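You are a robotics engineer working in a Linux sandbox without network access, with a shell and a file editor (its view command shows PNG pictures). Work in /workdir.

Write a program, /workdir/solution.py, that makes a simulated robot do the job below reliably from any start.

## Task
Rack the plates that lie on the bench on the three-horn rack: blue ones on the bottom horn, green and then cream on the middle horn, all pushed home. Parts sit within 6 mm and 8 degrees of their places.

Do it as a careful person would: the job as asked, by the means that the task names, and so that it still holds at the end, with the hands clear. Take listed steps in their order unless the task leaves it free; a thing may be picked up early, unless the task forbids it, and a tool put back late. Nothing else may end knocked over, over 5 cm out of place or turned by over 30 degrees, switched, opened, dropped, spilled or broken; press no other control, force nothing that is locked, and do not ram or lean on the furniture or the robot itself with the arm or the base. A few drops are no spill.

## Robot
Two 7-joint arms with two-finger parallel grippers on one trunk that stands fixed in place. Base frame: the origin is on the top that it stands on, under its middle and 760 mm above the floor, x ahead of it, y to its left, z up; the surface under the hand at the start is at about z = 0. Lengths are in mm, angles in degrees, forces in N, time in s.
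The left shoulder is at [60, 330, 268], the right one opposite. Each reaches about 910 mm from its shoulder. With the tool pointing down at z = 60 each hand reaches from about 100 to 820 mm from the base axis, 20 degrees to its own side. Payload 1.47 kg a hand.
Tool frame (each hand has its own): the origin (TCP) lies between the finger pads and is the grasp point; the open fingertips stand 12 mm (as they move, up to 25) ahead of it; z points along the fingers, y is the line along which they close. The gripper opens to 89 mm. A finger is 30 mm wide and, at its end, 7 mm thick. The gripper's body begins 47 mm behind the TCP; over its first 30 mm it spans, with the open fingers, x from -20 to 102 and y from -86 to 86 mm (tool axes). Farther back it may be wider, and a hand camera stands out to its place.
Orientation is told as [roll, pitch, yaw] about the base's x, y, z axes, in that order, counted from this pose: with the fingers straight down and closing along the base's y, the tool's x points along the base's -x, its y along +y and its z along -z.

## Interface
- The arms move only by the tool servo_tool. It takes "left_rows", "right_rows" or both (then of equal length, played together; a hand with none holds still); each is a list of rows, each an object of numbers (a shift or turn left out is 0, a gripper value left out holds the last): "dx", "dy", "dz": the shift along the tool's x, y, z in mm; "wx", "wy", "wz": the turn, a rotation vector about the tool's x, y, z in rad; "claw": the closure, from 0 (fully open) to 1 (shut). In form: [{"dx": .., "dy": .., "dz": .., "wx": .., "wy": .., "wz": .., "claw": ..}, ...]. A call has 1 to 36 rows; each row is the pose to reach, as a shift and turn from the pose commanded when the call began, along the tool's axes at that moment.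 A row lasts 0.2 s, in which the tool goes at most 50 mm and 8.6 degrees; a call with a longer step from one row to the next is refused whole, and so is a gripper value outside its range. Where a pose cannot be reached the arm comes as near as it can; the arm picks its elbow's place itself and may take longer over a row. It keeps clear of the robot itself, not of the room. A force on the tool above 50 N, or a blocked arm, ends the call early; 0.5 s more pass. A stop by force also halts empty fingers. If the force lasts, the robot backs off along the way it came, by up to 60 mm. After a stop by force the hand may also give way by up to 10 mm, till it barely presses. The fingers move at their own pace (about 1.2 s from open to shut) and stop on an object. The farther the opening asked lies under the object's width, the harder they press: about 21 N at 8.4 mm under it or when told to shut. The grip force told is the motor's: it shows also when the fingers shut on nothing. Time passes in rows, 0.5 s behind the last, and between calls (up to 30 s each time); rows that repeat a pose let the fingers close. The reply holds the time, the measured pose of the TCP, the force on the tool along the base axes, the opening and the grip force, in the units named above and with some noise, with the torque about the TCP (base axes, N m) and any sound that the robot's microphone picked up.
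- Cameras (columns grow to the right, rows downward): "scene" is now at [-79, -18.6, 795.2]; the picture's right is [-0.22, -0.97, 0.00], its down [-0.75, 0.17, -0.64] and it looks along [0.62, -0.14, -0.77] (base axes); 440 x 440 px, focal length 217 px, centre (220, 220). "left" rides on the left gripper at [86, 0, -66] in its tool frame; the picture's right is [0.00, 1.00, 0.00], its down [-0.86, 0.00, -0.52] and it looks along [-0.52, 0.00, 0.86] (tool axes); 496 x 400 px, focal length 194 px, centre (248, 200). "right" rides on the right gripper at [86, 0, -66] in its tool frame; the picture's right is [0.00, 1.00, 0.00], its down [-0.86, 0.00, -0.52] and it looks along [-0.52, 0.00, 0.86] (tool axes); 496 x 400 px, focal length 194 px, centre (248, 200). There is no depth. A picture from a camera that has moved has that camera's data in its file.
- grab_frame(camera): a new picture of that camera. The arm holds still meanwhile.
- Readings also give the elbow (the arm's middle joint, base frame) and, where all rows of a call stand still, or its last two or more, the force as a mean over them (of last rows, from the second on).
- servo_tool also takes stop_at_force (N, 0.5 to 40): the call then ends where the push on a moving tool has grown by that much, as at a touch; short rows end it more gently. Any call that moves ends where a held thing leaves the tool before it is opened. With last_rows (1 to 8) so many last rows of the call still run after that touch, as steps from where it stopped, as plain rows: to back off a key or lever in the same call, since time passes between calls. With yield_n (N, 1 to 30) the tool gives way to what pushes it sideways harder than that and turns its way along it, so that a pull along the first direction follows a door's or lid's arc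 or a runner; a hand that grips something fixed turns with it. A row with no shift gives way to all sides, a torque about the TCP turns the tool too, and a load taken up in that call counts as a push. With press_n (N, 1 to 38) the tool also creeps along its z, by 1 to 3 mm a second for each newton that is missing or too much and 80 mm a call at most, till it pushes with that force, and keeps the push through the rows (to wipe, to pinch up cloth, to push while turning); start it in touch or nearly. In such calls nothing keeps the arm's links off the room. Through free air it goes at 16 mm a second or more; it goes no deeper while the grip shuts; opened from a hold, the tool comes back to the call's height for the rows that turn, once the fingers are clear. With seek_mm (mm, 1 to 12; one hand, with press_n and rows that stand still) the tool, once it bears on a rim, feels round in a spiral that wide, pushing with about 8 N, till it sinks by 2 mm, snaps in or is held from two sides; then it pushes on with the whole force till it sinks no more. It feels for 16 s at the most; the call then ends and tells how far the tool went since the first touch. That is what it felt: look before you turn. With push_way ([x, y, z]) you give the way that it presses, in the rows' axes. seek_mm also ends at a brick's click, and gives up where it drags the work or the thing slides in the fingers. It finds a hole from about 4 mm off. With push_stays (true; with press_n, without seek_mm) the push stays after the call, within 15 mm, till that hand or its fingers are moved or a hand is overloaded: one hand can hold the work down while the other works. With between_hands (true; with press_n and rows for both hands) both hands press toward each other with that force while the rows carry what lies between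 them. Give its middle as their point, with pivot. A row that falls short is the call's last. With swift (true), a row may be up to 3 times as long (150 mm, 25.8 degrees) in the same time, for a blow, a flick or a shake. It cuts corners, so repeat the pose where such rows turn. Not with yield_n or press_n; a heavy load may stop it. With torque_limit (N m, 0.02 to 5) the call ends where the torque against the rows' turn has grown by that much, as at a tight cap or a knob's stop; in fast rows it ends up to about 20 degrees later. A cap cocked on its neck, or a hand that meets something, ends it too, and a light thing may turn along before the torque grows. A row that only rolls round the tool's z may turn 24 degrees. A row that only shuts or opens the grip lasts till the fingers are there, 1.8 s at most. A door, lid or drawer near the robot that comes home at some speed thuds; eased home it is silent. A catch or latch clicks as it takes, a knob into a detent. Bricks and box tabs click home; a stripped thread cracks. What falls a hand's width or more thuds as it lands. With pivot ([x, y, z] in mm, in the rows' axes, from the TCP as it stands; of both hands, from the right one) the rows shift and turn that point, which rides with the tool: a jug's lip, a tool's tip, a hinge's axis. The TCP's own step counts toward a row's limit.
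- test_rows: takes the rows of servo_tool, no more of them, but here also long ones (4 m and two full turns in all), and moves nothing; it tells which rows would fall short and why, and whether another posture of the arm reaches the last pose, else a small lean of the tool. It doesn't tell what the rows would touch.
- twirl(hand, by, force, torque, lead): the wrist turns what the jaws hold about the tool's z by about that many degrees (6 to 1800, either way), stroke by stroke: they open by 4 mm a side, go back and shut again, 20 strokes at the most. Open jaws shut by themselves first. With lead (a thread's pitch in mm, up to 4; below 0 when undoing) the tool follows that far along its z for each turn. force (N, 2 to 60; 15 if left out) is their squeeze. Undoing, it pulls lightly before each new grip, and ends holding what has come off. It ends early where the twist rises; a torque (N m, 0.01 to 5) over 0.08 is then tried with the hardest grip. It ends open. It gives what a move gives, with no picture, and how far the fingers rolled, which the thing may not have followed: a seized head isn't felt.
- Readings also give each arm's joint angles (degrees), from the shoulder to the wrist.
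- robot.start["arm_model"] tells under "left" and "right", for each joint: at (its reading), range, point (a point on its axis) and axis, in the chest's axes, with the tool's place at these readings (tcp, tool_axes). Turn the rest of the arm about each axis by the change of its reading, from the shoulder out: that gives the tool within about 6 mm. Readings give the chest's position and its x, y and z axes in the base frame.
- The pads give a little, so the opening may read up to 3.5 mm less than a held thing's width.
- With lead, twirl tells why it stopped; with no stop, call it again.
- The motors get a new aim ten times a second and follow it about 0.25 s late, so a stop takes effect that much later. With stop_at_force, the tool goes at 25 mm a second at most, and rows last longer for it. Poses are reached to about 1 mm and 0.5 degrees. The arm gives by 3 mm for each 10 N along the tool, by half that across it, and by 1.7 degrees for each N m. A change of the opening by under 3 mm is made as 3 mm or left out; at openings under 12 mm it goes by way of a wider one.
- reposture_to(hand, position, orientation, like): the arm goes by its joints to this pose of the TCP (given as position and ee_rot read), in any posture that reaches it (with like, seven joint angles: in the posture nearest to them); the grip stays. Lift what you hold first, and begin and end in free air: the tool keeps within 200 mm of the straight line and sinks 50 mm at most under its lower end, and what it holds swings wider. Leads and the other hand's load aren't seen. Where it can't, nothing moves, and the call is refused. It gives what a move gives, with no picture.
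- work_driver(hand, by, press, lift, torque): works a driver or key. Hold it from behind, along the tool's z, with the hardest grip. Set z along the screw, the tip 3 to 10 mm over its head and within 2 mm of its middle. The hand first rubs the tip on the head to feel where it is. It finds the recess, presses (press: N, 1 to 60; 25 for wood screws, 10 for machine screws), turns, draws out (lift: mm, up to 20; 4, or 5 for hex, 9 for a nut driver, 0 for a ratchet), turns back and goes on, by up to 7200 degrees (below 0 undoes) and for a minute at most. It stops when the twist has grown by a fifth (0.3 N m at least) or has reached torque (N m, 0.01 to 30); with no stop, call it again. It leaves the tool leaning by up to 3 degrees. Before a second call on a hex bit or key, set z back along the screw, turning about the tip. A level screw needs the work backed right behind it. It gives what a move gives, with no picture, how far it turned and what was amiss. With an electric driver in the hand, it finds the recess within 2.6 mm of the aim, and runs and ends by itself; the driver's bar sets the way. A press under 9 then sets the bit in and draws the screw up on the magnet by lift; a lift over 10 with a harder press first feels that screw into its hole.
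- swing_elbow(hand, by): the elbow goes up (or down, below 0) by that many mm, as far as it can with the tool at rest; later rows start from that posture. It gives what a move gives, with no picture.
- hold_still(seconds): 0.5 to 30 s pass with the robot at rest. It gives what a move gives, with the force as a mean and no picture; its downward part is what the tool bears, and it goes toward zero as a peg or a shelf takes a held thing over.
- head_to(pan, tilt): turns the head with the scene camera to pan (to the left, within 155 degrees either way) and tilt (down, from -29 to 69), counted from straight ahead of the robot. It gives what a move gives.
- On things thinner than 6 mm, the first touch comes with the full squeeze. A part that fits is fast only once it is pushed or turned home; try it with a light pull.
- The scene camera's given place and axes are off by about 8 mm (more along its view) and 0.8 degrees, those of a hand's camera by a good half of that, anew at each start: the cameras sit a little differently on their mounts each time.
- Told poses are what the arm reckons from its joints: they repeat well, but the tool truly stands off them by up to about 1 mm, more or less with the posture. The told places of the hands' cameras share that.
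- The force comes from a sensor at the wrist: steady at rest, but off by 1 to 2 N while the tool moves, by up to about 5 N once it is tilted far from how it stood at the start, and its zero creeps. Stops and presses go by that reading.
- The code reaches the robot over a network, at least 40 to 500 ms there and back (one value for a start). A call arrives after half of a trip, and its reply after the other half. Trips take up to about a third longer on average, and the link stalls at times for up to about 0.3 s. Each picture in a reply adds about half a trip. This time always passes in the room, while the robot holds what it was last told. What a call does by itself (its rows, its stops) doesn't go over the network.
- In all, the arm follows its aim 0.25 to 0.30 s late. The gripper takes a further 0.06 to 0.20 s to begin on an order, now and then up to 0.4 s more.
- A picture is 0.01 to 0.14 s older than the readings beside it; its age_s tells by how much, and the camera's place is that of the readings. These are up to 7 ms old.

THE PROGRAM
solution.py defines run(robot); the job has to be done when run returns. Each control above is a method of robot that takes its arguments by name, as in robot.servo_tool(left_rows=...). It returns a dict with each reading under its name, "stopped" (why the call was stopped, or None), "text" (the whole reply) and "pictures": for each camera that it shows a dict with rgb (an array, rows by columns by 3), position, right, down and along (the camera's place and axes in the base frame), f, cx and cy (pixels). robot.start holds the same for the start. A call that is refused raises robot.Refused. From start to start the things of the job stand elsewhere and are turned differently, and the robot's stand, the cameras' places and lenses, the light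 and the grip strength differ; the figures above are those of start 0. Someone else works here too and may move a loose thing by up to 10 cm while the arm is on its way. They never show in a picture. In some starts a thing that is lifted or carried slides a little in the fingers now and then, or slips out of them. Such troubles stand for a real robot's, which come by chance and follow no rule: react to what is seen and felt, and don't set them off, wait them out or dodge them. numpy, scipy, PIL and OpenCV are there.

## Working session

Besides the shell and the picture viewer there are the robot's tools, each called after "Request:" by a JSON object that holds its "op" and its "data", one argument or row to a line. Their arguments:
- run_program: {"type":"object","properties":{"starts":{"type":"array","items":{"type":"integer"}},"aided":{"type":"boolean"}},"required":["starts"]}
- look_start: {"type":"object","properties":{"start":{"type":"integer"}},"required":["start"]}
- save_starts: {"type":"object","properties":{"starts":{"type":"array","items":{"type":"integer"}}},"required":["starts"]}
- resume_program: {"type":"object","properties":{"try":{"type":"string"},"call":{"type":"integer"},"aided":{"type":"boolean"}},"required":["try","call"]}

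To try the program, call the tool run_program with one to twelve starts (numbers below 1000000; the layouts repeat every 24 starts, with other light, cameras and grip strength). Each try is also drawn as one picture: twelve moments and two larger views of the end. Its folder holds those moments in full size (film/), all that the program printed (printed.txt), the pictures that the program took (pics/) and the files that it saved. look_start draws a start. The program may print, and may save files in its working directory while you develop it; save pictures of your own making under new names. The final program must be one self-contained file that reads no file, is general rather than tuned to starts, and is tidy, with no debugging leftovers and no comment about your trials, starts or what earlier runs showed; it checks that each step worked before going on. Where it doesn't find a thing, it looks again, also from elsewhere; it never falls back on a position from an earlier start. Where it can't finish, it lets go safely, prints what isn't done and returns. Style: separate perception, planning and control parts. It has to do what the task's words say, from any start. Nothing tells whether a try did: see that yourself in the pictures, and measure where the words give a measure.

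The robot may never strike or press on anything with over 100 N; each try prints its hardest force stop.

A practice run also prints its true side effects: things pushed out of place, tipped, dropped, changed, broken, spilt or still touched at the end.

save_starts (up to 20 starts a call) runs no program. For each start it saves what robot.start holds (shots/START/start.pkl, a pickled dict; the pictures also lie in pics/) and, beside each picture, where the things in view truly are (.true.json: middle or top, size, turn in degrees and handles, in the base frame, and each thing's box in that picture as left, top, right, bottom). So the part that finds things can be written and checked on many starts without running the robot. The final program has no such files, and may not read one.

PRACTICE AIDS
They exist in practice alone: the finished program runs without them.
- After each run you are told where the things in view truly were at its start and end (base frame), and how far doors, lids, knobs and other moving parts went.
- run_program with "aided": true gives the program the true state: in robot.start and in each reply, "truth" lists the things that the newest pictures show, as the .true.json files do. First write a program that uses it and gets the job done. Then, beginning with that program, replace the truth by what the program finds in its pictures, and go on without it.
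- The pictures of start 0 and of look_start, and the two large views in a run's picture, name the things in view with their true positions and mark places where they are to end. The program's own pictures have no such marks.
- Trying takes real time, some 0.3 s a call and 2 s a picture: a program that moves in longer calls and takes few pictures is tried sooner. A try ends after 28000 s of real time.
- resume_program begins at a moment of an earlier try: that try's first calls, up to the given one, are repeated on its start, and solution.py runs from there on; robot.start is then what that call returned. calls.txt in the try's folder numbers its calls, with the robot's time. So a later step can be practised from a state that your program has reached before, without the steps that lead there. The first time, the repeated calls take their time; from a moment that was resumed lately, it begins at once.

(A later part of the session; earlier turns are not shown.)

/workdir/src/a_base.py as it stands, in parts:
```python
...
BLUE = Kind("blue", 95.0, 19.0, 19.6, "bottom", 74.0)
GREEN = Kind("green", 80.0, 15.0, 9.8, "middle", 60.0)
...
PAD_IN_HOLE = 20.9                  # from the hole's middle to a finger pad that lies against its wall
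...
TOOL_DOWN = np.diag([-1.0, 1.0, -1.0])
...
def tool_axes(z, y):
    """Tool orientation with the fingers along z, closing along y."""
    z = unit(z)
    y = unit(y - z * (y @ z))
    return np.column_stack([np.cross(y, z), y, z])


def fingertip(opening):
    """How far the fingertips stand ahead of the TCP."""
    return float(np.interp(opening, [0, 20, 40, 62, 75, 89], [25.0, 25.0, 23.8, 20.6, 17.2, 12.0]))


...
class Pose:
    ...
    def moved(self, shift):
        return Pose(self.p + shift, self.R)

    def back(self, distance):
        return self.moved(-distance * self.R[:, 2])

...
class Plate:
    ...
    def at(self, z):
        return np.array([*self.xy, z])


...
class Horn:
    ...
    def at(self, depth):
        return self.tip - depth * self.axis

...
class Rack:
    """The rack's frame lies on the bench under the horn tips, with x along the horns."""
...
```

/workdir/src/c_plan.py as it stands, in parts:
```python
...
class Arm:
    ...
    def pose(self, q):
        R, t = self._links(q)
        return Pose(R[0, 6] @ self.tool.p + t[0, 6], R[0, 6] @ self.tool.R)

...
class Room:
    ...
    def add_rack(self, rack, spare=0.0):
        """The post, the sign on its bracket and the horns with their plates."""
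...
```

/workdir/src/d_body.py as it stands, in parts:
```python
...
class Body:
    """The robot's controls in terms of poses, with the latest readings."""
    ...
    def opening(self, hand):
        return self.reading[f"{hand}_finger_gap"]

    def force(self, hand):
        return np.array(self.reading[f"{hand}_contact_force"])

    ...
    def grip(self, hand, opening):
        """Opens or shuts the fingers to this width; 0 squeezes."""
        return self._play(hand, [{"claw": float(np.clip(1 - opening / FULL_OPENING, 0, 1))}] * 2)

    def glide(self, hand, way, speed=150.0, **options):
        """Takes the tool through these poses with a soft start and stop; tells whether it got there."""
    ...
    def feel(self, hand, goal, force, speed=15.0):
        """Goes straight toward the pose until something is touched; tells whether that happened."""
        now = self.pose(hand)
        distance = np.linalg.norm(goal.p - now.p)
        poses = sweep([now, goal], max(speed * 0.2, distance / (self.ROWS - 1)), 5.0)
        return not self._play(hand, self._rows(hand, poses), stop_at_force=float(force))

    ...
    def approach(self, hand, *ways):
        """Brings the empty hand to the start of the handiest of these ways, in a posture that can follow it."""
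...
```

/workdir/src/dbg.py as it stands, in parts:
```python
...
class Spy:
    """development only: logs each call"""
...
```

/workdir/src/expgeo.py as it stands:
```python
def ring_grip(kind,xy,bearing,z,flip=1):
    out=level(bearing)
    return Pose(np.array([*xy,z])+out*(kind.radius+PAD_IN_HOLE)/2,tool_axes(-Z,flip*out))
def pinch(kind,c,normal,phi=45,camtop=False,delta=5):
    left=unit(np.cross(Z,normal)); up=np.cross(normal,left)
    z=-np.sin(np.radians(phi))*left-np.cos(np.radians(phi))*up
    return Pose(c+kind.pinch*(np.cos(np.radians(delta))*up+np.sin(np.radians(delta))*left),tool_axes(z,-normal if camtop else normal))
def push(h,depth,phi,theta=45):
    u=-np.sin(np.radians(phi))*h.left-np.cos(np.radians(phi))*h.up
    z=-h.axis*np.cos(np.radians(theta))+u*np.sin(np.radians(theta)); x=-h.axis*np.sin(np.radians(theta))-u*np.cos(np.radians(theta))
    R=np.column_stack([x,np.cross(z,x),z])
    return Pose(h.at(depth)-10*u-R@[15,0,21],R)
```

```bash
cd /workdir; cut -c1-150 runs/009_start0/printed.txt | grep -v grab_frame | head -50
```

```text
dict_keys(['stopped', 'text', 'time_s', 'left_position', 'left_ee_rot', 'left_contact_force', 'left_mean force', 'left_torque', 'left_finger_gap', 'le
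   truth two-kilo [441.0, -81.0, 221.0] tilt 90 yaw -180.0
   in hand [46.2 -0.3 56.6] 73.04697118977623
  #2 servo2 l t44.7 p[441.3,-72.9,165.0] e[90.8,0.0,-179.9] F[-0.4,-2.0,-8.9] T[-0.02,0.01,-0.1] g88.9/0.3 q[28,25,-4,130,113,83,-67]  
  #3 hold_ l t45.9 p[441.6,-72.4,164.8] e[90.8,-0.1,-179.8] F[-0.2,-2.3,-5.9] T[-0.08,0.0,-0.07] g88.9/0.3 q[28,25,-4,130,113,83,-67]  
  #3 hold_ r t45.9 p[434.2,-80.4,289.3] e[1.0,-44.8,-0.5] F[2.2,1.6,-5.7] T[0.45,0.4,0.12] g18.9/20.5 q[26,-27,14,146,-44,31,-107]  
   truth two-kilo [441.0, -79.0, 216.0] tilt 89 yaw 179.0
   in hand [46.8  0.5 56.8] 73.6280517194364
  #5 servo2 r t47.2 p[434.3,-80.3,289.5] e[1.0,-44.8,-0.6] F[2.4,1.8,-5.9] T[0.43,0.4,0.09] g18.9/20.8 q[26,-27,14,146,-44,31,-107]  
  #6 hold_ l t48.4 p[441.7,-72.6,164.9] e[90.8,-0.1,-179.8] F[-0.3,-2.1,-6.0] T[-0.09,0.01,-0.07] g88.9/0.6 q[28,25,-4,131,113,83,-67]  
  #6 hold_ r t48.4 p[434.3,-80.3,289.5] e[1.0,-44.8,-0.6] F[2.3,1.7,-6.0] T[0.43,0.37,0.08] g18.9/21.1 q[26,-27,14,146,-44,31,-107]  
   truth two-kilo [441.0, -79.0, 216.0] tilt 89 yaw 179.0
   in hand [47.   0.4 56.9] 73.81619063593027
  #8 servo10 l t51.4 p[441.2,18.6,164.5] e[90.7,-0.1,-179.8] F[0.4,0.0,0.1] T[0.01,0.0,-0.06] g88.9/0.1 q[20,22,-10,136,102,90,-68]  
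  #9 hold_ l t52.6 p[441.3,18.2,164.5] e[90.7,0.0,-179.8] F[0.4,0.0,-0.1] T[-0.02,-0.01,-0.06] g88.9/0.0 q[20,22,-10,136,102,90,-68]  
  #9 hold_ r t52.6 p[433.7,-82.1,284.8] e[-0.2,-44.3,0.2] F[1.4,-0.8,-11.7] T[0.08,0.51,0.08] g18.9/20.8 q[26,-26,14,146,-44,32,-107]  
   truth two-kilo [441.0, -82.0, 211.0] tilt 90 yaw -180.0
   in hand [46.3  0.3 57.9] 74.16023193059742
  #11 hold_ l t58.6 p[441.3,18.2,164.6] e[90.7,0.0,-179.8] F[0.4,0.0,0.0] T[-0.01,0.0,-0.07] g88.9/0.0 q[20,22,-10,136,102,90,-68]  
  #11 hold_ r t58.6 p[433.7,-82.1,284.8] e[-0.2,-44.3,0.2] F[1.4,-0.8,-11.6] T[0.08,0.51,0.08] g18.9/20.9 q[26,-26,14,146,-44,32,-107]  
   truth two-kilo [442.0, -82.0, 211.0] tilt 90 yaw -180.0
   in hand [45.6  0.3 58.6] 74.2653351167286
  #13 servo2 r t60.0 p[433.7,-82.1,284.8] e[-0.2,-44.3,0.2] F[1.6,-0.9,-11.7] T[0.09,0.53,0.09] g18.9/20.5 q[26,-26,14,146,-44,32,-107]  
  #14 hold_ l t61.1 p[441.3,18.2,164.6] e[90.7,0.0,-179.8] F[0.3,-0.1,-0.2] T[-0.03,-0.01,-0.05] g88.9/0.1 q[20,22,-10,136,102,90,-68]  
  #14 hold_ r t61.1 p[433.7,-82.1,284.8] e[-0.2,-44.3,0.2] F[1.6,-1.0,-11.6] T[0.1,0.54,0.1] g18.9/21.3 q[26,-26,14,146,-44,32,-107]  
   truth two-kilo [442.0, -82.0, 211.0] tilt 90 yaw -180.0
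   in hand [45.6  0.3 58.6] 74.2653351167286
  #16 servo4 r t62.9 p[433.1,-82.1,294.1] e[-0.2,-44.2,0.3] F[1.5,-0.9,-11.8] T[0.08,0.49,0.1] g18.9/20.8 q[27,-27,13,146,-42,33,-109]  
  #17 hold_ l t64.1 p[441.3,18.2,164.6] e[90.7,0.0,-179.8] F[0.5,0.0,-0.2] T[-0.03,0.0,-0.07] g88.9/0.0 q[20,22,-10,136,102,90,-68]  
  #17 hold_ r t64.1 p[433.4,-82.2,294.1] e[-0.2,-44.2,0.3] F[1.5,-0.9,-12.1] T[0.08,0.47,0.09] g18.9/20.5 q[27,-27,13,145,-42,33,-109]  
   truth two-kilo [442.0, -83.0, 220.0] tilt 90 yaw -180.0
   in hand [45.5 -0.6 59.1] 74.6016755843996
  #19 servo4 r t65.9 p[431.8,-82.3,308.3] e[-0.5,-44.5,0.4] F[1.2,-0.9,-17.9] T[0.08,0.54,0.08] g18.9/20.8 q[28,-28,13,144,-41,35,-110]  
  #20 hold_ l t67.0 p[441.3,18.2,164.5] e[90.7,0.0,-179.8] F[0.5,0.1,-0.2] T[-0.02,0.0,-0.07] g88.9/0.1 q[20,22,-10,136,102,90,-68]  
  #20 hold_ r t67.0 p[432.2,-82.1,309.5] e[-0.4,-44.5,0.3] F[1.5,-0.9,-17.7] T[0.08,0.54,0.09] g18.9/21.7 q[28,-28,13,144,-40,35,-111]  
   truth two-kilo [441.0, -83.0, 235.0] tilt 90 yaw -180.0
   in hand [45.9 -0.5 59.3] 75.02332970483248
  #22 servo6 r t70.2 p[433.1,-140.6,313.2] e[-0.4,-44.4,0.3] F[1.7,-1.0,-17.9] T[0.08,0.53,0.1] g18.9/20.9 q[29,-36,4,151,-40,33,-119]  
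  #23 hold_ l t71.4 p[441.3,18.2,164.6] e[90.7,0.0,-179.8] F[0.4,-0.2,-0.3] T[-0.04,0.0,-0.06] g88.9/0.0 q[20,22,-10,136,102,90,-68]  
  #23 hold_ r t71.4 p[433.0,-140.6,313.0] e[-0.4,-44.4,0.3] F[1.5,-1.0,-17.9] T[0.09,0.51,0.1] g18.9/21.1 q[29,-36,4,151,-40,33,-119]  
   truth two-kilo [442.0, -141.0, 239.0] tilt 90 yaw -180.0
   in hand [45.3 -0.  59.2] 74.54636141355257
  #25 servo6 r t73.6 p[433.7,-80.8,314.7] e[-0.4,-44.5,0.3] F[1.7,-0.9,-17.8] T[0.09,0.52,0.09] g18.9/20.9 q[29,-28,12,143,-40,36,-111]  
  #26 hold_ l t74.8 p[441.3,18.2,164.5] e[90.7,0.0,-179.8] F[0.4,0.0,0.0] T[0.01,0.0,-0.07] g88.9/0.1 q[20,22,-10,136,102,90,-68]  
  #26 hold_ r t74.8 p[433.8,-81.0,314.5] e[-0.4,-44.5,0.3] F[1.5,-0.8,-17.9] T[0.08,0.51,0.08] g18.9/20.5 q[29,-28,12,143,-40,36,-111]  
   truth two-kilo [443.0, -81.0, 240.0] tilt 90 yaw -180.0
   in hand [45.7  0.4 59.6] 75.06590437742024
  #28 servo6 r t77.8 p[432.9,-181.3,373.4] e[-0.4,-44.4,0.3] F[1.3,-0.8,-17.7] T[0.07,0.52,0.08] g18.9/21.1 q[31,-43,-1,146,-34,42,-132]  
  #29 hold_ l t79.0 p[441.3,18.2,164.5] e[90.7,0.0,-179.8] F[0.5,0.0,-0.3] T[-0.04,-0.01,-0.08] g88.9/0.0 q[20,22,-10,136,102,90,-68]  
  #29 hold_ r t79.0 p[432.9,-181.2,373.6] e[-0.3,-44.4,0.3] F[1.4,-0.7,-17.7] T[0.06,0.53,0.07] g18.9/21.2 q[31,-43,-1,146,-34,42,-132]  
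```

```bash
cd /workdir; cat > e5.py <<'E'
def run(robot):
    raw=robot
    robot=Spy(robot); b=Body(robot)
    T=[t for t in robot.truth]
    def find(name,xy): return min((t for t in T if t['name'].startswith(name)),key=lambda t:np.linalg.norm(np.array(t['centre'][:2])-xy))['centre'][:2]
    rx=np.mean([t['centre'][0] for t in T if t['name'].startswith('two')]); rx=376+50*round((rx-468)/50)
    rack=Rack.at(rx,-600,0); b.room.add_rack(rack)
    b.approach('right',[Pose(np.array([400,-350,350.]),TOOL_DOWN)]*2)
    for kind,xy in [(BLUE,find('two',(465,-37))),(GREEN,find('one-kilo',(470,190)))]:
        C=np.array([440,-80,220.]); n=Y
        w=kind.radius-PAD_IN_HOLE; zg=fingertip(w)+1.5; mid=(kind.radius+PAD_IN_HOLE)/2
        ways=[]
        for bear in (135,45,180):
          for flip in (1,-1):
            g=ring_grip(kind,xy,bear,zg,flip)
            off=Pose(C-Z*mid+n*(zg-kind.thickness/2),tool_axes(-n,-flip*Z))
            ways.append([g.moved(Z*130),g,g.moved(Z*90),off,off.back(90)])
        b.grip('left',min(89,w+16))
        way=ways[b.approach('left',*ways)]
        def look(h,tag):
            robot.grab_frame(camera=h); P=b.pose(h); t=min(robot.truth,key=lambda x:np.linalg.norm(np.array(x['centre'])-P.p)); d=(np.array(t['centre'])-P.p)
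            print('@@',kind.name,h,tag,'in hand',d@P.R,round(np.linalg.norm(d),1),'tilt',t['tilt'],'F',b.force(h),b.reading[h+'_grip_force'],b.opening(h))
        b.glide('left',[way[1].moved(Z*25)]); b.feel('left',way[1],5); b.grip('left',0); look('left','grip')
        b.glide('left',[way[2]],80); look('left','lift')
        for k in range(2):
            b.glide('left',[way[2].moved(Y*150)],150); b.glide('left',[way[2]],150); look('left','flat carry')
        b.glide('left',[way[3]],100); look('left','up')
        take=pinch(kind,C,n)
        b.grip('right',50)
        b.approach('right',[take.back(110),take,take.moved([0,-150,100])])
        b.glide('right',[take],80); b.grip('right',0); b.grip('left',89 if kind is BLUE else w+22); b.glide('left',[way[4]],60); look('right','taken')
        for sp in (60,60,120,120,200,200):
            b.glide('right',[take.moved([0,-150,100])],sp); look('right',f'up {sp}')
            b.glide('right',[take.moved([0,0,25])],sp); look('right',f'down {sp}')
        b.glide('right',[take.moved([-150,-50 if kind is BLUE else 50,-110])],100); b.grip('right',60); b.glide('right',[b.pose('right').back(100)])
        b.approach('right',[Pose(np.array([400,-350,350.]),TOOL_DOWN)]*2)
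E
cat src/a_base.py src/c_plan.py src/d_body.py src/dbg.py src/expgeo.py e5.py > solution.py
```

```text
(no output)
```

Request:
{"op": "run_program", "data": {
  "starts": [0,1,7,11],
  "aided": true
}}

```text
start 0: the program crashed; ended at 120 s after 63 calls; force stops 0; side effects: none; picture: runs/010_start0/film.png
truly, at the start (base frame, mm): two-kilo weight plate middle [465.0, -37.0, 10.0], turned 87.0 degrees; two-kilo weight plate middle [475.0, -482.0, 10.0], turned 87.0 degrees; two-kilo weight plate middle [460.0, -251.0, 10.0], turned 90.0 degrees; one-kilo weight plate middle [478.0, 193.0, 8.0], turned 88.0 degrees; one-kilo weight plate middle [661.0, 170.0, 8.0], turned 87.0 degrees; one-kilo weight plate middle [705.0, -191.0, 8.0], turned 94.0 degrees; one-kilo weight plate middle [682.0, -543.0, 8.0], turned 99.0 degrees; half-kilo weight plate middle [468.0, -677.0, 6.0], turned 87.0 degrees; half-kilo weight plate middle [657.0, -22.0, 6.0], turned 91.0 degrees; half-kilo weight plate middle [680.0, -360.0, 6.0], turned 90.0 degrees; half-kilo weight plate middle [676.0, -754.0, 6.0], turned 107.0 degrees; one-and-a-half-kilo weight plate middle [248.0, -600.0, 601.0], turned 95.0 degrees; one-and-a-half-kilo weight plate middle [229.0, -600.0, 600.0], turned 92.0 degrees; five-kilo weight plate middle [233.0, -600.0, 145.0], turned 92.0 degrees
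truly, at the end (base frame, mm): two-kilo weight plate middle [325.0, -231.0, 23.0], turned 161.0 degrees; two-kilo weight plate middle [475.0, -482.0, 10.0], turned 87.0 degrees; two-kilo weight plate middle [460.0, -251.0, 10.0], turned 90.0 degrees; one-kilo weight plate middle [478.0, 193.0, 8.0], turned 88.0 degrees; one-kilo weight plate middle [661.0, 170.0, 8.0], turned 87.0 degrees; one-kilo weight plate middle [705.0, -191.0, 8.0], turned 94.0 degrees; one-kilo weight plate middle [682.0, -543.0, 8.0], turned 99.0 degrees; half-kilo weight plate middle [468.0, -677.0, 6.0], turned 87.0 degrees; half-kilo weight plate middle [657.0, -22.0, 6.0], turned 91.0 degrees; half-kilo weight plate middle [680.0, -360.0, 6.0], turned 90.0 degrees; half-kilo weight plate middle [676.0, -754.0, 6.0], turned 107.0 degrees; five-kilo weight plate middle [233.0, -600.0, 145.0], turned 92.0 degrees; one-and-a-half-kilo weight plate middle [248.0, -600.0, 601.0], turned 95.0 degrees; one-and-a-half-kilo weight plate middle [229.0, -600.0, 600.0], turned 92.0 degrees
n hand [51.7  0.2 63.3] 81.7 tilt 90 F [  2.3  -0.9 -16.8] 20.8 18.9
  #52 servo7 r t99.2 p[433.0,-229.8,391.6] e[0.0,-45.0,0.0] F[1.4,-0.9,-18.0] T[0.05,0.54,0.07] g18.9/21.0 q[39,-50,-12,147,-40,47,-134]  
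  #53 grab_frame {'camera': 'right'}
@@ blue right up 200 in hand [50.6 -0.2 63.4] 81.1 tilt 90 F [  1.4  -0.9 -18. ] 21.0 18.9
  #54 servo7 r t101.8 p[434.1,-80.8,320.1] e[0.2,-45.0,-0.2] F[1.3,-0.9,-17.7] T[0.08,0.54,0.09] g18.9/21.0 q[38,-28,5,142,-45,39,-107]  
  #55 grab_frame {'camera': 'right'}
@@ blue right down 200 in hand [54.6 -0.4 68.6] 87.7 tilt 90 F [  1.3  -0.9 -17.7] 21.0 18.9
  #56 servo13 r t106.3 p[284.0,-127.6,182.3] e[-0.5,-45.1,0.1] F[2.0,-1.4,-17.0] T[0.07,0.48,0.11] g18.9/20.9 q[48,-50,18,175,-43,39,-88]  
  #57 servo2 r t108.9 p[285.1,-128.0,182.8] e[0.4,-45.6,-0.3] F[1.7,-0.8,2.2] T[0.07,0.41,0.08] g59.5/0.0 q[47,-51,18,176,-44,38,-87]  
  #58 servo6 r t111.1 p[213.2,-128.5,253.0] e[0.4,-45.6,-0.3] F[1.8,-0.8,1.7] T[0.06,0.38,0.09] g59.5/0.0 q[66,-64,22,168,-27,66,-93]  
  #59 repos r t113.0 p[198.5,-136.8,207.9] e[-14.5,-3.2,-75.4] F[-0.2,0.1,-0.3] T[-0.01,-0.03,0.01] g59.5/0.1 q[64,-35,-14,149,-1,78,-50]  
  #60 repos r t114.8 p[297.3,-159.1,207.8] e[-32.2,-35.5,-156.4] F[-2.9,-1.5,3.9] T[-0.02,0.02,-0.04] g61.9/0.1 q[63,-6,-48,130,23,92,-4]  
  #61 repos r t116.6 p[458.9,-267.4,259.6] e[5.0,-41.9,105.7] F[-1.1,0.2,-2.0] T[0.18,-0.06,-0.12] g59.5/0.0 q[67,20,-88,112,47,102,42]  
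  #62 repos r t118.3 p[420.8,-392.9,301.2] e[21.0,-13.1,41.4] F[-0.4,0.3,-0.4] T[-0.01,-0.05,-0.04] g59.5/0.1 q[59,56,-118,112,54,122,73]  
  #63 repos r t120.1 p[400.3,-350.2,349.7] e[0.0,0.0,-0.2] F[0.1,-0.2,-0.5] T[0.03,0.0,0.01] g59.5/0.1 q[72,76,-136,116,52,122,119]  
Traceback (most recent call last):
  File "solution.py", line 595, in run
    b.approach('right',[Pose(np.array([400,-350,350.]),TOOL_DOWN)]*2)
    ~~~~~~~~~~^^^^^^^^^^^^^^^^^^^^^^^^^^^^^^^^^^^^^^^^^^^^^^^^^^^^^^^
  File "solution.py", line 519, in approach
    self.repose(hand, path)
    ~~~~~~~~~~~^^^^^^^^^^^^
  File "solution.py", line 496, in repose
    self._hop(hand, arm, q)
    ~~~~~~~~~^^^^^^^^^^^^^^
  File "solution.py", line 510, in _hop
    raise Setback(f"the {hand} arm did not reach its posture")
<run_path>.Setback: the right arm did not reach its posture

start 1: the program crashed; ended at 119 s after 63 calls; force stops 0; side effects: none; picture: runs/010_start1/film.png
truly, at the start (base frame, mm): two-kilo weight plate middle [487.0, -30.0, 10.0], turned 89.0 degrees; two-kilo weight plate middle [474.0, -491.0, 10.0], turned 95.0 degrees; two-kilo weight plate middle [470.0, -254.0, 10.0], turned 85.0 degrees; one-kilo weight plate middle [468.0, 179.0, 8.0], turned 97.0 degrees; one-kilo weight plate middle [656.0, 170.0, 8.0], turned 89.0 degrees; one-kilo weight plate middle [692.0, -185.0, 8.0], turned 93.0 degrees; one-kilo weight plate middle [681.0, -539.0, 8.0], turned 84.0 degrees; half-kilo weight plate middle [498.0, -678.0, 6.0], turned 89.0 degrees; half-kilo weight plate middle [680.0, -4.0, 6.0], turned 89.0 degrees; half-kilo weight plate middle [667.0, -359.0, 6.0], turned 85.0 degrees; half-kilo weight plate middle [678.0, -740.0, 6.0], turned 73.0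 degrees; one-and-a-half-kilo weight plate middle [248.0, -600.0, 601.0], turned 95.0 degrees; one-and-a-half-kilo weight plate middle [230.0, -600.0, 600.0], turned 92.0 degrees; five-kilo weight plate middle [234.0, -600.0, 145.0], turned 92.0 degrees
truly, at the end (base frame, mm): two-kilo weight plate middle [310.0, -130.0, 95.0], turned 180.0 degrees; two-kilo weight plate middle [474.0, -491.0, 10.0], turned 95.0 degrees; two-kilo weight plate middle [470.0, -254.0, 10.0], turned 85.0 degrees; one-kilo weight plate middle [468.0, 179.0, 8.0], turned 97.0 degrees; one-kilo weight plate middle [656.0, 170.0, 8.0], turned 89.0 degrees; one-kilo weight plate middle [692.0, -185.0, 8.0], turned 93.0 degrees; one-kilo weight plate middle [681.0, -539.0, 8.0], turned 84.0 degrees; half-kilo weight plate middle [498.0, -678.0, 6.0], turned 89.0 degrees; half-kilo weight plate middle [680.0, -4.0, 6.0], turned 89.0 degrees; half-kilo weight plate middle [667.0, -359.0, 6.0], turned 85.0 degrees; half-kilo weight plate middle [678.0, -740.0, 6.0], turned 73.0 degrees; five-kilo weight plate middle [234.0, -600.0, 145.0], turned 92.0 degrees; one-and-a-half-kilo weight plate middle [248.0, -600.0, 601.0], turned 95.0 degrees; one-and-a-half-kilo weight plate middle [230.0, -600.0, 600.0], turned 92.0 degrees
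 hand [53.4 -0.3 67.5] 86.1 tilt 91 F [ -1.2  -1.4 -20.1] 28.2 18.8
  #52 servo7 r t99.6 p[433.1,-229.9,392.1] e[0.3,-45.0,-0.5] F[-1.1,-1.2,-20.4] T[0.05,0.01,0.13] g18.8/28.1 q[39,-50,-12,146,-40,47,-133]  
  #53 grab_frame {'camera': 'right'}
@@ blue right up 200 in hand [53.9 -0.4 67.9] 86.7 tilt 90 F [ -1.1  -1.2 -20.4] 28.1 18.8
  #54 servo7 r t101.7 p[433.4,-80.9,319.2] e[-0.3,-44.9,0.3] F[-0.6,-2.1,-20.3] T[0.05,0.0,0.16] g18.8/28.6 q[38,-28,5,142,-46,39,-108]  
  #55 grab_frame {'camera': 'right'}
@@ blue right down 200 in hand [53.3 -0.8 67.1] 85.7 tilt 91 F [ -0.6  -2.1 -20.3] 28.6 18.8
  #56 servo13 r t105.8 p[284.9,-129.3,181.2] e[-0.3,-45.1,0.2] F[-0.5,-1.0,-20.4] T[0.11,0.04,0.14] g18.8/27.9 q[48,-51,17,175,-43,39,-88]  
  #57 servo2 r t108.7 p[283.9,-131.0,178.4] e[0.5,-45.4,-0.2] F[-1.1,-1.2,-0.7] T[0.05,-0.2,0.13] g59.5/0.1 q[48,-52,17,176,-44,38,-87]  
  #58 servo6 r t110.5 p[213.5,-130.0,251.1] e[0.5,-45.4,-0.1] F[-0.9,-1.2,-0.9] T[0.06,-0.19,0.13] g59.5/0.0 q[66,-65,22,169,-27,66,-93]  
  #59 repos r t112.4 p[196.5,-137.9,206.7] e[-14.4,-3.4,-75.3] F[0.0,0.5,0.0] T[-0.08,-0.02,0.01] g59.5/0.0 q[65,-36,-14,150,-1,78,-49]  
  #60 repos r t114.2 p[294.8,-158.4,206.0] e[-32.8,-35.3,-155.9] F[0.5,1.2,0.2] T[-0.07,0.03,0.15] g59.5/0.1 q[63,-7,-48,131,24,91,-4]  
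  #61 repos r t115.9 p[457.4,-266.1,259.7] e[4.7,-42.1,106.0] F[-0.4,0.9,-0.1] T[-0.02,-0.03,0.01] g59.5/0.0 q[68,19,-88,113,47,102,42]  
  #62 repos r t117.4 p[420.1,-392.2,300.9] e[21.0,-13.0,41.4] F[0.1,0.4,-0.1] T[-0.02,0.02,0.01] g59.5/0.0 q[60,56,-118,113,54,122,73]  
  #63 repos r t119.1 p[399.8,-350.2,350.4] e[-0.1,0.0,0.2] F[0.0,0.0,-0.2] T[-0.01,0.0,-0.01] g59.5/0.0 q[72,76,-136,116,52,122,119]  
Traceback (most recent call last):
  File "solution.py", line 595, in run
    b.approach('right',[Pose(np.array([400,-350,350.]),TOOL_DOWN)]*2)
    ~~~~~~~~~~^^^^^^^^^^^^^^^^^^^^^^^^^^^^^^^^^^^^^^^^^^^^^^^^^^^^^^^
  File "solution.py", line 519, in approach
    self.repose(hand, path)
    ~~~~~~~~~~~^^^^^^^^^^^^
  File "solution.py", line 496, in repose
    self._hop(hand, arm, q)
    ~~~~~~~~~^^^^^^^^^^^^^^
  File "solution.py", line 510, in _hop
    raise Setback(f"the {hand} arm did not reach its posture")
<run_path>.Setback: the right arm did not reach its posture

start 7: the program crashed; ended at 10 s after 9 calls; force stops 0; side effects: none; picture: runs/010_start7/film.png
truly, at the start (base frame, mm): two-kilo weight plate middle [473.0, -40.0, 10.0], turned 89.0 degrees; two-kilo weight plate middle [458.0, -495.0, 10.0], turned 87.0 degrees; two-kilo weight plate middle [451.0, -260.0, 10.0], turned 86.0 degrees; one-kilo weight plate middle [466.0, 183.0, 8.0], turned 86.0 degrees; one-kilo weight plate middle [682.0, 188.0, 8.0], turned 103.0 degrees; one-kilo weight plate middle [693.0, -193.0, 8.0], turned 96.0 degrees; one-kilo weight plate middle [697.0, -544.0, 8.0], turned 95.0 degrees; half-kilo weight plate middle [509.0, -697.0, 6.0], turned 93.0 degrees; half-kilo weight plate middle [702.0, -13.0, 6.0], turned 82.0 degrees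; half-kilo weight plate middle [710.0, -372.0, 6.0], turned 88.0 degrees; half-kilo weight plate middle [687.0, -747.0, 6.0], turned 108.0 degrees; five-kilo weight plate middle [234.0, -600.0, 145.0], turned 92.0 degrees
truly, at the end (base frame, mm): two-kilo weight plate middle [473.0, -40.0, 10.0], turned 89.0 degrees; two-kilo weight plate middle [458.0, -495.0, 10.0], turned 87.0 degrees; two-kilo weight plate middle [451.0, -260.0, 10.0], turned 86.0 degrees; one-kilo weight plate middle [466.0, 183.0, 8.0], turned 86.0 degrees; one-kilo weight plate middle [682.0, 188.0, 8.0], turned 103.0 degrees; one-kilo weight plate middle [693.0, -193.0, 8.0], turned 96.0 degrees; one-kilo weight plate middle [697.0, -544.0, 8.0], turned 95.0 degrees; half-kilo weight plate middle [509.0, -697.0, 6.0], turned 93.0 degrees; half-kilo weight plate middle [702.0, -13.0, 6.0], turned 82.0 degrees; half-kilo weight plate middle [710.0, -372.0, 6.0], turned 88.0 degrees; half-kilo weight plate middle [687.0, -747.0, 6.0], turned 108.0 degrees; five-kilo weight plate middle [234.0, -600.0, 145.0], turned 92.0 degrees; one-and-a-half-kilo weight plate middle [248.0, -600.0, 601.0], turned 95.0 degrees; one-and-a-half-kilo weight plate middle [230.0, -600.0, 600.0], turned 92.0 degrees
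^^^
                                           orientation=angles.tolist(), like=q.tolist())
                                           ^^^^^^^^^^^^^^^^^^^^^^^^^^^^^^^^^^^^^^^^^^^^^
  File "solution.py", line 532, in call
    try: r=f(**kw)
           ~^^^^^^
    return self._answer()
           ~~~~~~~~~~~~^^
Refused: it found no way there; nothing moved

During handling of the above exception, another exception occurred:

Traceback (most recent call last):
  File "solution.py", line 502, in _hop
    self.reading = self.robot.reposture_to(hand=hand, position=pose.p.tolist(),
                   ~~~~~~~~~~~~~~~~~~~~~~~^^^^^^^^^^^^^^^^^^^^^^^^^^^^^^^^^^^^^
  File "solution.py", line 532, in call
    try: r=f(**kw)
           ~^^^^^^
Refused: it found no way there; nothing moved

The above exception was the direct cause of the following exception:

Traceback (most recent call last):
  File "solution.py", line 567, in run
    b.approach('right',[Pose(np.array([400,-350,350.]),TOOL_DOWN)]*2)
    ~~~~~~~~~~^^^^^^^^^^^^^^^^^^^^^^^^^^^^^^^^^^^^^^^^^^^^^^^^^^^^^^^
  File "solution.py", line 519, in approach
    self.repose(hand, path)
    ~~~~~~~~~~~^^^^^^^^^^^^
  File "solution.py", line 496, in repose
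    self._hop(hand, arm, q)
    ~~~~~~~~~^^^^^^^^^^^^^^
  File "solution.py", line 508, in _hop
    self._hop(hand, arm, q, splits - 1)
    ~~~~~~~~~^^^^^^^^^^^^^^^^^^^^^^^^^^
  File "solution.py", line 507, in _hop
    self._hop(hand, arm, (self.joints(hand) + q) / 2, splits - 1)
    ~~~~~~~~~^^^^^^^^^^^^^^^^^^^^^^^^^^^^^^^^^^^^^^^^^^^^^^^^^^^^
  File "solution.py", line 506, in _hop
    raise Setback(f"the {hand} arm's way was refused: {refusal}") from refusal
<run_path>.Setback: the right arm's way was refused: it found no way there; nothing moved

start 11: the program crashed; ended at 5 s after 3 calls; force stops 0; side effects: none; picture: runs/010_start11/film.png
truly, at the start (base frame, mm): two-kilo weight plate middle [488.0, -35.0, 10.0], turned 90.0 degrees; two-kilo weight plate middle [473.0, -498.0, 10.0], turned 95.0 degrees; two-kilo weight plate middle [466.0, -266.0, 10.0], turned 101.0 degrees; one-kilo weight plate middle [491.0, 177.0, 8.0], turned 86.0 degrees; one-kilo weight plate middle [705.0, 172.0, 8.0], turned 88.0 degrees; one-kilo weight plate middle [707.0, -187.0, 8.0], turned 88.0 degrees; one-kilo weight plate middle [697.0, -554.0, 8.0], turned 94.0 degrees; half-kilo weight plate middle [466.0, -704.0, 6.0], turned 94.0 degrees; half-kilo weight plate middle [678.0, -7.0, 6.0], turned 97.0 degrees; half-kilo weight plate middle [689.0, -362.0, 6.0], turned 93.0 degrees; half-kilo weight plate middle [651.0, -737.0, 6.0], turned 87.0 degrees; one-and-a-half-kilo weight plate middle [248.0, -600.0, 601.0], turned 95.0 degrees; one-and-a-half-kilo weight plate middle [229.0, -600.0, 600.0], turned 92.0 degrees; five-kilo weight plate middle [233.0, -600.0, 145.0], turned 92.0 degrees
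truly, at the end (base frame, mm): two-kilo weight plate middle [488.0, -35.0, 10.0], turned 90.0 degrees; two-kilo weight plate middle [473.0, -498.0, 10.0], turned 95.0 degrees; two-kilo weight plate middle [466.0, -266.0, 10.0], turned 101.0 degrees; one-kilo weight plate middle [491.0, 177.0, 8.0], turned 86.0 degrees; one-kilo weight plate middle [705.0, 172.0, 8.0], turned 88.0 degrees; one-kilo weight plate middle [707.0, -187.0, 8.0], turned 88.0 degrees; one-kilo weight plate middle [697.0, -554.0, 8.0], turned 94.0 degrees; half-kilo weight plate middle [466.0, -704.0, 6.0], turned 94.0 degrees; half-kilo weight plate middle [678.0, -7.0, 6.0], turned 97.0 degrees; half-kilo weight plate middle [689.0, -362.0, 6.0], turned 93.0 degrees; half-kilo weight plate middle [651.0, -737.0, 6.0], turned 87.0 degrees; five-kilo weight plate middle [233.0, -600.0, 145.0], turned 92.0 degrees; one-and-a-half-kilo weight plate middle [248.0, -600.0, 601.0], turned 95.0 degrees; one-and-a-half-kilo weight plate middle [229.0, -600.0, 600.0], turned 92.0 degrees
  #1 repos r t1.4 p[400.2,-349.8,349.8] e[0.0,0.2,-0.1] F[-0.1,0.0,-0.1] T[-0.02,-0.02,0.0] g88.8/0.1 q[-51,-34,34,121,18,88,158]  
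  #2 servo2 l t2.5 p[320.3,-7.9,438.2] e[0.1,0.0,0.0] F[-0.1,0.1,0.1] T[-0.02,-0.01,0.0] g88.8/0.1 q[36,-6,14,89,2,97,-129]  
  #3 repos l t4.8 p[399.2,-31.9,346.4] e[0.9,6.2,44.1] F[-0.3,0.1,0.6] T[-0.01,-0.06,0.0] g88.8/0.1 q[32,4,12,92,5,84,-92]  
Traceback (most recent call last):
  File "solution.py", line 578, in run
    way=ways[b.approach('left',*ways)]
             ~~~~~~~~~~^^^^^^^^^^^^^^
  File "solution.py", line 519, in approach
    self.repose(hand, path)
    ~~~~~~~~~~~^^^^^^^^^^^^
  File "solution.py", line 496, in repose
    self._hop(hand, arm, q)
    ~~~~~~~~~^^^^^^^^^^^^^^
  File "solution.py", line 510, in _hop
    raise Setback(f"the {hand} arm did not reach its posture")
<run_path>.Setback: the left arm did not reach its posture
```

```bash
cd /workdir; for d in $(ls -d runs/* | tail -4); do echo $d; grep -E '@@|!|Error|Setback' $d/printed.txt | cut -c1-150; done
```

```text
runs/010_start0
@@ blue left grip in hand [-0.3 57.7  9.4] 58.4 tilt 0 F [ 1.   1.2 -0.3] 20.5 73.8
@@ blue left lift in hand [-1.1 58.8 11. ] 59.8 tilt 2 F [  0.5  -0.3 -20. ] 20.6 73.8
@@ blue left flat carry in hand [-0.4 58.  11.5] 59.1 tilt 1 F [  0.    0.2 -19.7] 20.8 73.8
@@ blue left flat carry in hand [-0.  58.  10.7] 59.0 tilt 1 F [  0.1   0.3 -19.7] 20.3 74.5
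@@ blue left up in hand [-0.8 58.1 12. ] 59.3 tilt 89 F [  0.6   0.  -20.2] 21.3 74.5
@@ blue right taken in hand [48.9 -0.4 58.3] 76.0 tilt 90 F [  1.5  -0.7 -11.6] 20.9 18.9
@@ blue right up 60 in hand [48.4  0.1 58.4] 75.8 tilt 90 F [  1.4  -0.7 -17.7] 20.9 18.9
@@ blue right down 60 in hand [47.6  1.  58.5] 75.4 tilt 90 F [  1.4  -1.1 -17.5] 20.8 18.9
@@ blue right up 60 in hand [48.2  0.3 59.1] 76.2 tilt 90 F [  1.7  -0.5 -17.8] 20.8 18.9
@@ blue right down 60 in hand [48.4 -0.5 59. ] 76.3 tilt 90 F [  1.7  -1.  -17.5] 20.4 18.9
@@ blue right up 120 in hand [48.6  0.6 58.4] 76.0 tilt 90 F [  1.8  -0.8 -17.5] 21.2 18.9
@@ blue right down 120 in hand [47.5  0.7 59.4] 76.1 tilt 90 F [  1.5  -1.  -17.8] 20.6 18.9
@@ blue right up 120 in hand [47.8  0.2 58.9] 75.9 tilt 90 F [  1.7  -0.8 -17.8] 20.7 18.9
@@ blue right down 120 in hand [50.8 -0.3 62.9] 80.8 tilt 90 F [  1.7  -1.  -17.8] 20.5 18.9
@@ blue right up 200 in hand [51.1  0.4 63.3] 81.4 tilt 90 F [  1.4  -1.  -17.8] 21.4 18.9
@@ blue right down 200 in hand [51.7  0.2 63.3] 81.7 tilt 90 F [  2.3  -0.9 -16.8] 20.8 18.9
@@ blue right up 200 in hand [50.6 -0.2 63.4] 81.1 tilt 90 F [  1.4  -0.9 -18. ] 21.0 18.9
@@ blue right down 200 in hand [54.6 -0.4 68.6] 87.7 tilt 90 F [  1.3  -0.9 -17.7] 21.0 18.9
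    raise Setback(f"the {hand} arm did not reach its posture")
<run_path>.Setback: the right arm did not reach its posture
runs/010_start1
@@ blue left grip in hand [-0.4 58.2  9.1] 58.9 tilt 0 F [1.3 2.8 0.3] 26.8 74.0
@@ blue left lift in hand [ 0.1 58.3 10.6] 59.2 tilt 1 F [ -0.2   0.2 -20. ] 26.6 74.0
@@ blue left flat carry in hand [ 0.2 57.6 10.2] 58.5 tilt 1 F [  0.1   0.1 -19.7] 26.2 74.0
@@ blue left flat carry in hand [ 0.2 58.1 10.5] 59.0 tilt 1 F [  0.2   0.2 -19.7] 26.6 74.0
@@ blue left up in hand [-1.4 57.9 15.2] 59.9 tilt 90 F [  0.4   1.2 -19.8] 25.9 74.0
@@ blue right taken in hand [48.2 -0.1 58.9] 76.1 tilt 90 F [ -0.8  -1.4 -14.2] 27.7 18.8
@@ blue right up 60 in hand [48.7 -0.1 58.5] 76.1 tilt 89 F [ -1.1  -1.1 -20.5] 28.5 18.8
@@ blue right down 60 in hand [50.1 -0.1 61.5] 79.3 tilt 90 F [ -1.1  -1.4 -20.2] 28.2 18.8
@@ blue right up 60 in hand [52.2 -0.8 63.9] 82.5 tilt 90 F [ -1.2  -1.1 -20.4] 28.0 18.8
@@ blue right down 60 in hand [51.7 -0.3 64.3] 82.5 tilt 90 F [ -0.9  -1.3 -20.3] 27.8 18.8
@@ blue right up 120 in hand [52.1  0.  64.6] 83.0 tilt 90 F [ -1.1  -1.1 -20.4] 27.4 18.8
@@ blue right down 120 in hand [51.9 -0.4 64.3] 82.7 tilt 90 F [ -1.1  -1.2 -20.3] 27.4 18.8
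@@ blue right up 120 in hand [51.5 -0.1 63.9] 82.1 tilt 90 F [ -1.   -1.2 -20.2] 28.4 18.8
@@ blue right down 120 in hand [52.3  0.4 64.6] 83.2 tilt 90 F [ -0.8  -1.3 -20.2] 27.7 18.8
@@ blue right up 200 in hand [51.5 -0.1 64.6] 82.6 tilt 90 F [ -1.1  -1.2 -20.4] 27.5 18.8
@@ blue right down 200 in hand [53.4 -0.3 67.5] 86.1 tilt 91 F [ -1.2  -1.4 -20.1] 28.2 18.8
@@ blue right up 200 in hand [53.9 -0.4 67.9] 86.7 tilt 90 F [ -1.1  -1.2 -20.4] 28.1 18.8
@@ blue right down 200 in hand [53.3 -0.8 67.1] 85.7 tilt 91 F [ -0.6  -2.1 -20.3] 28.6 18.8
    raise Setback(f"the {hand} arm did not reach its posture")
<run_path>.Setback: the right arm did not reach its posture
runs/010_start11
    raise Setback(f"the {hand} arm did not reach its posture")
<run_path>.Setback: the left arm did not reach its posture
runs/010_start7
    raise Setback(f"the {hand} arm's way was refused: {refusal}") from refusal
<run_path>.Setback: the right arm's way was refused: it found no way there; nothing moved
```

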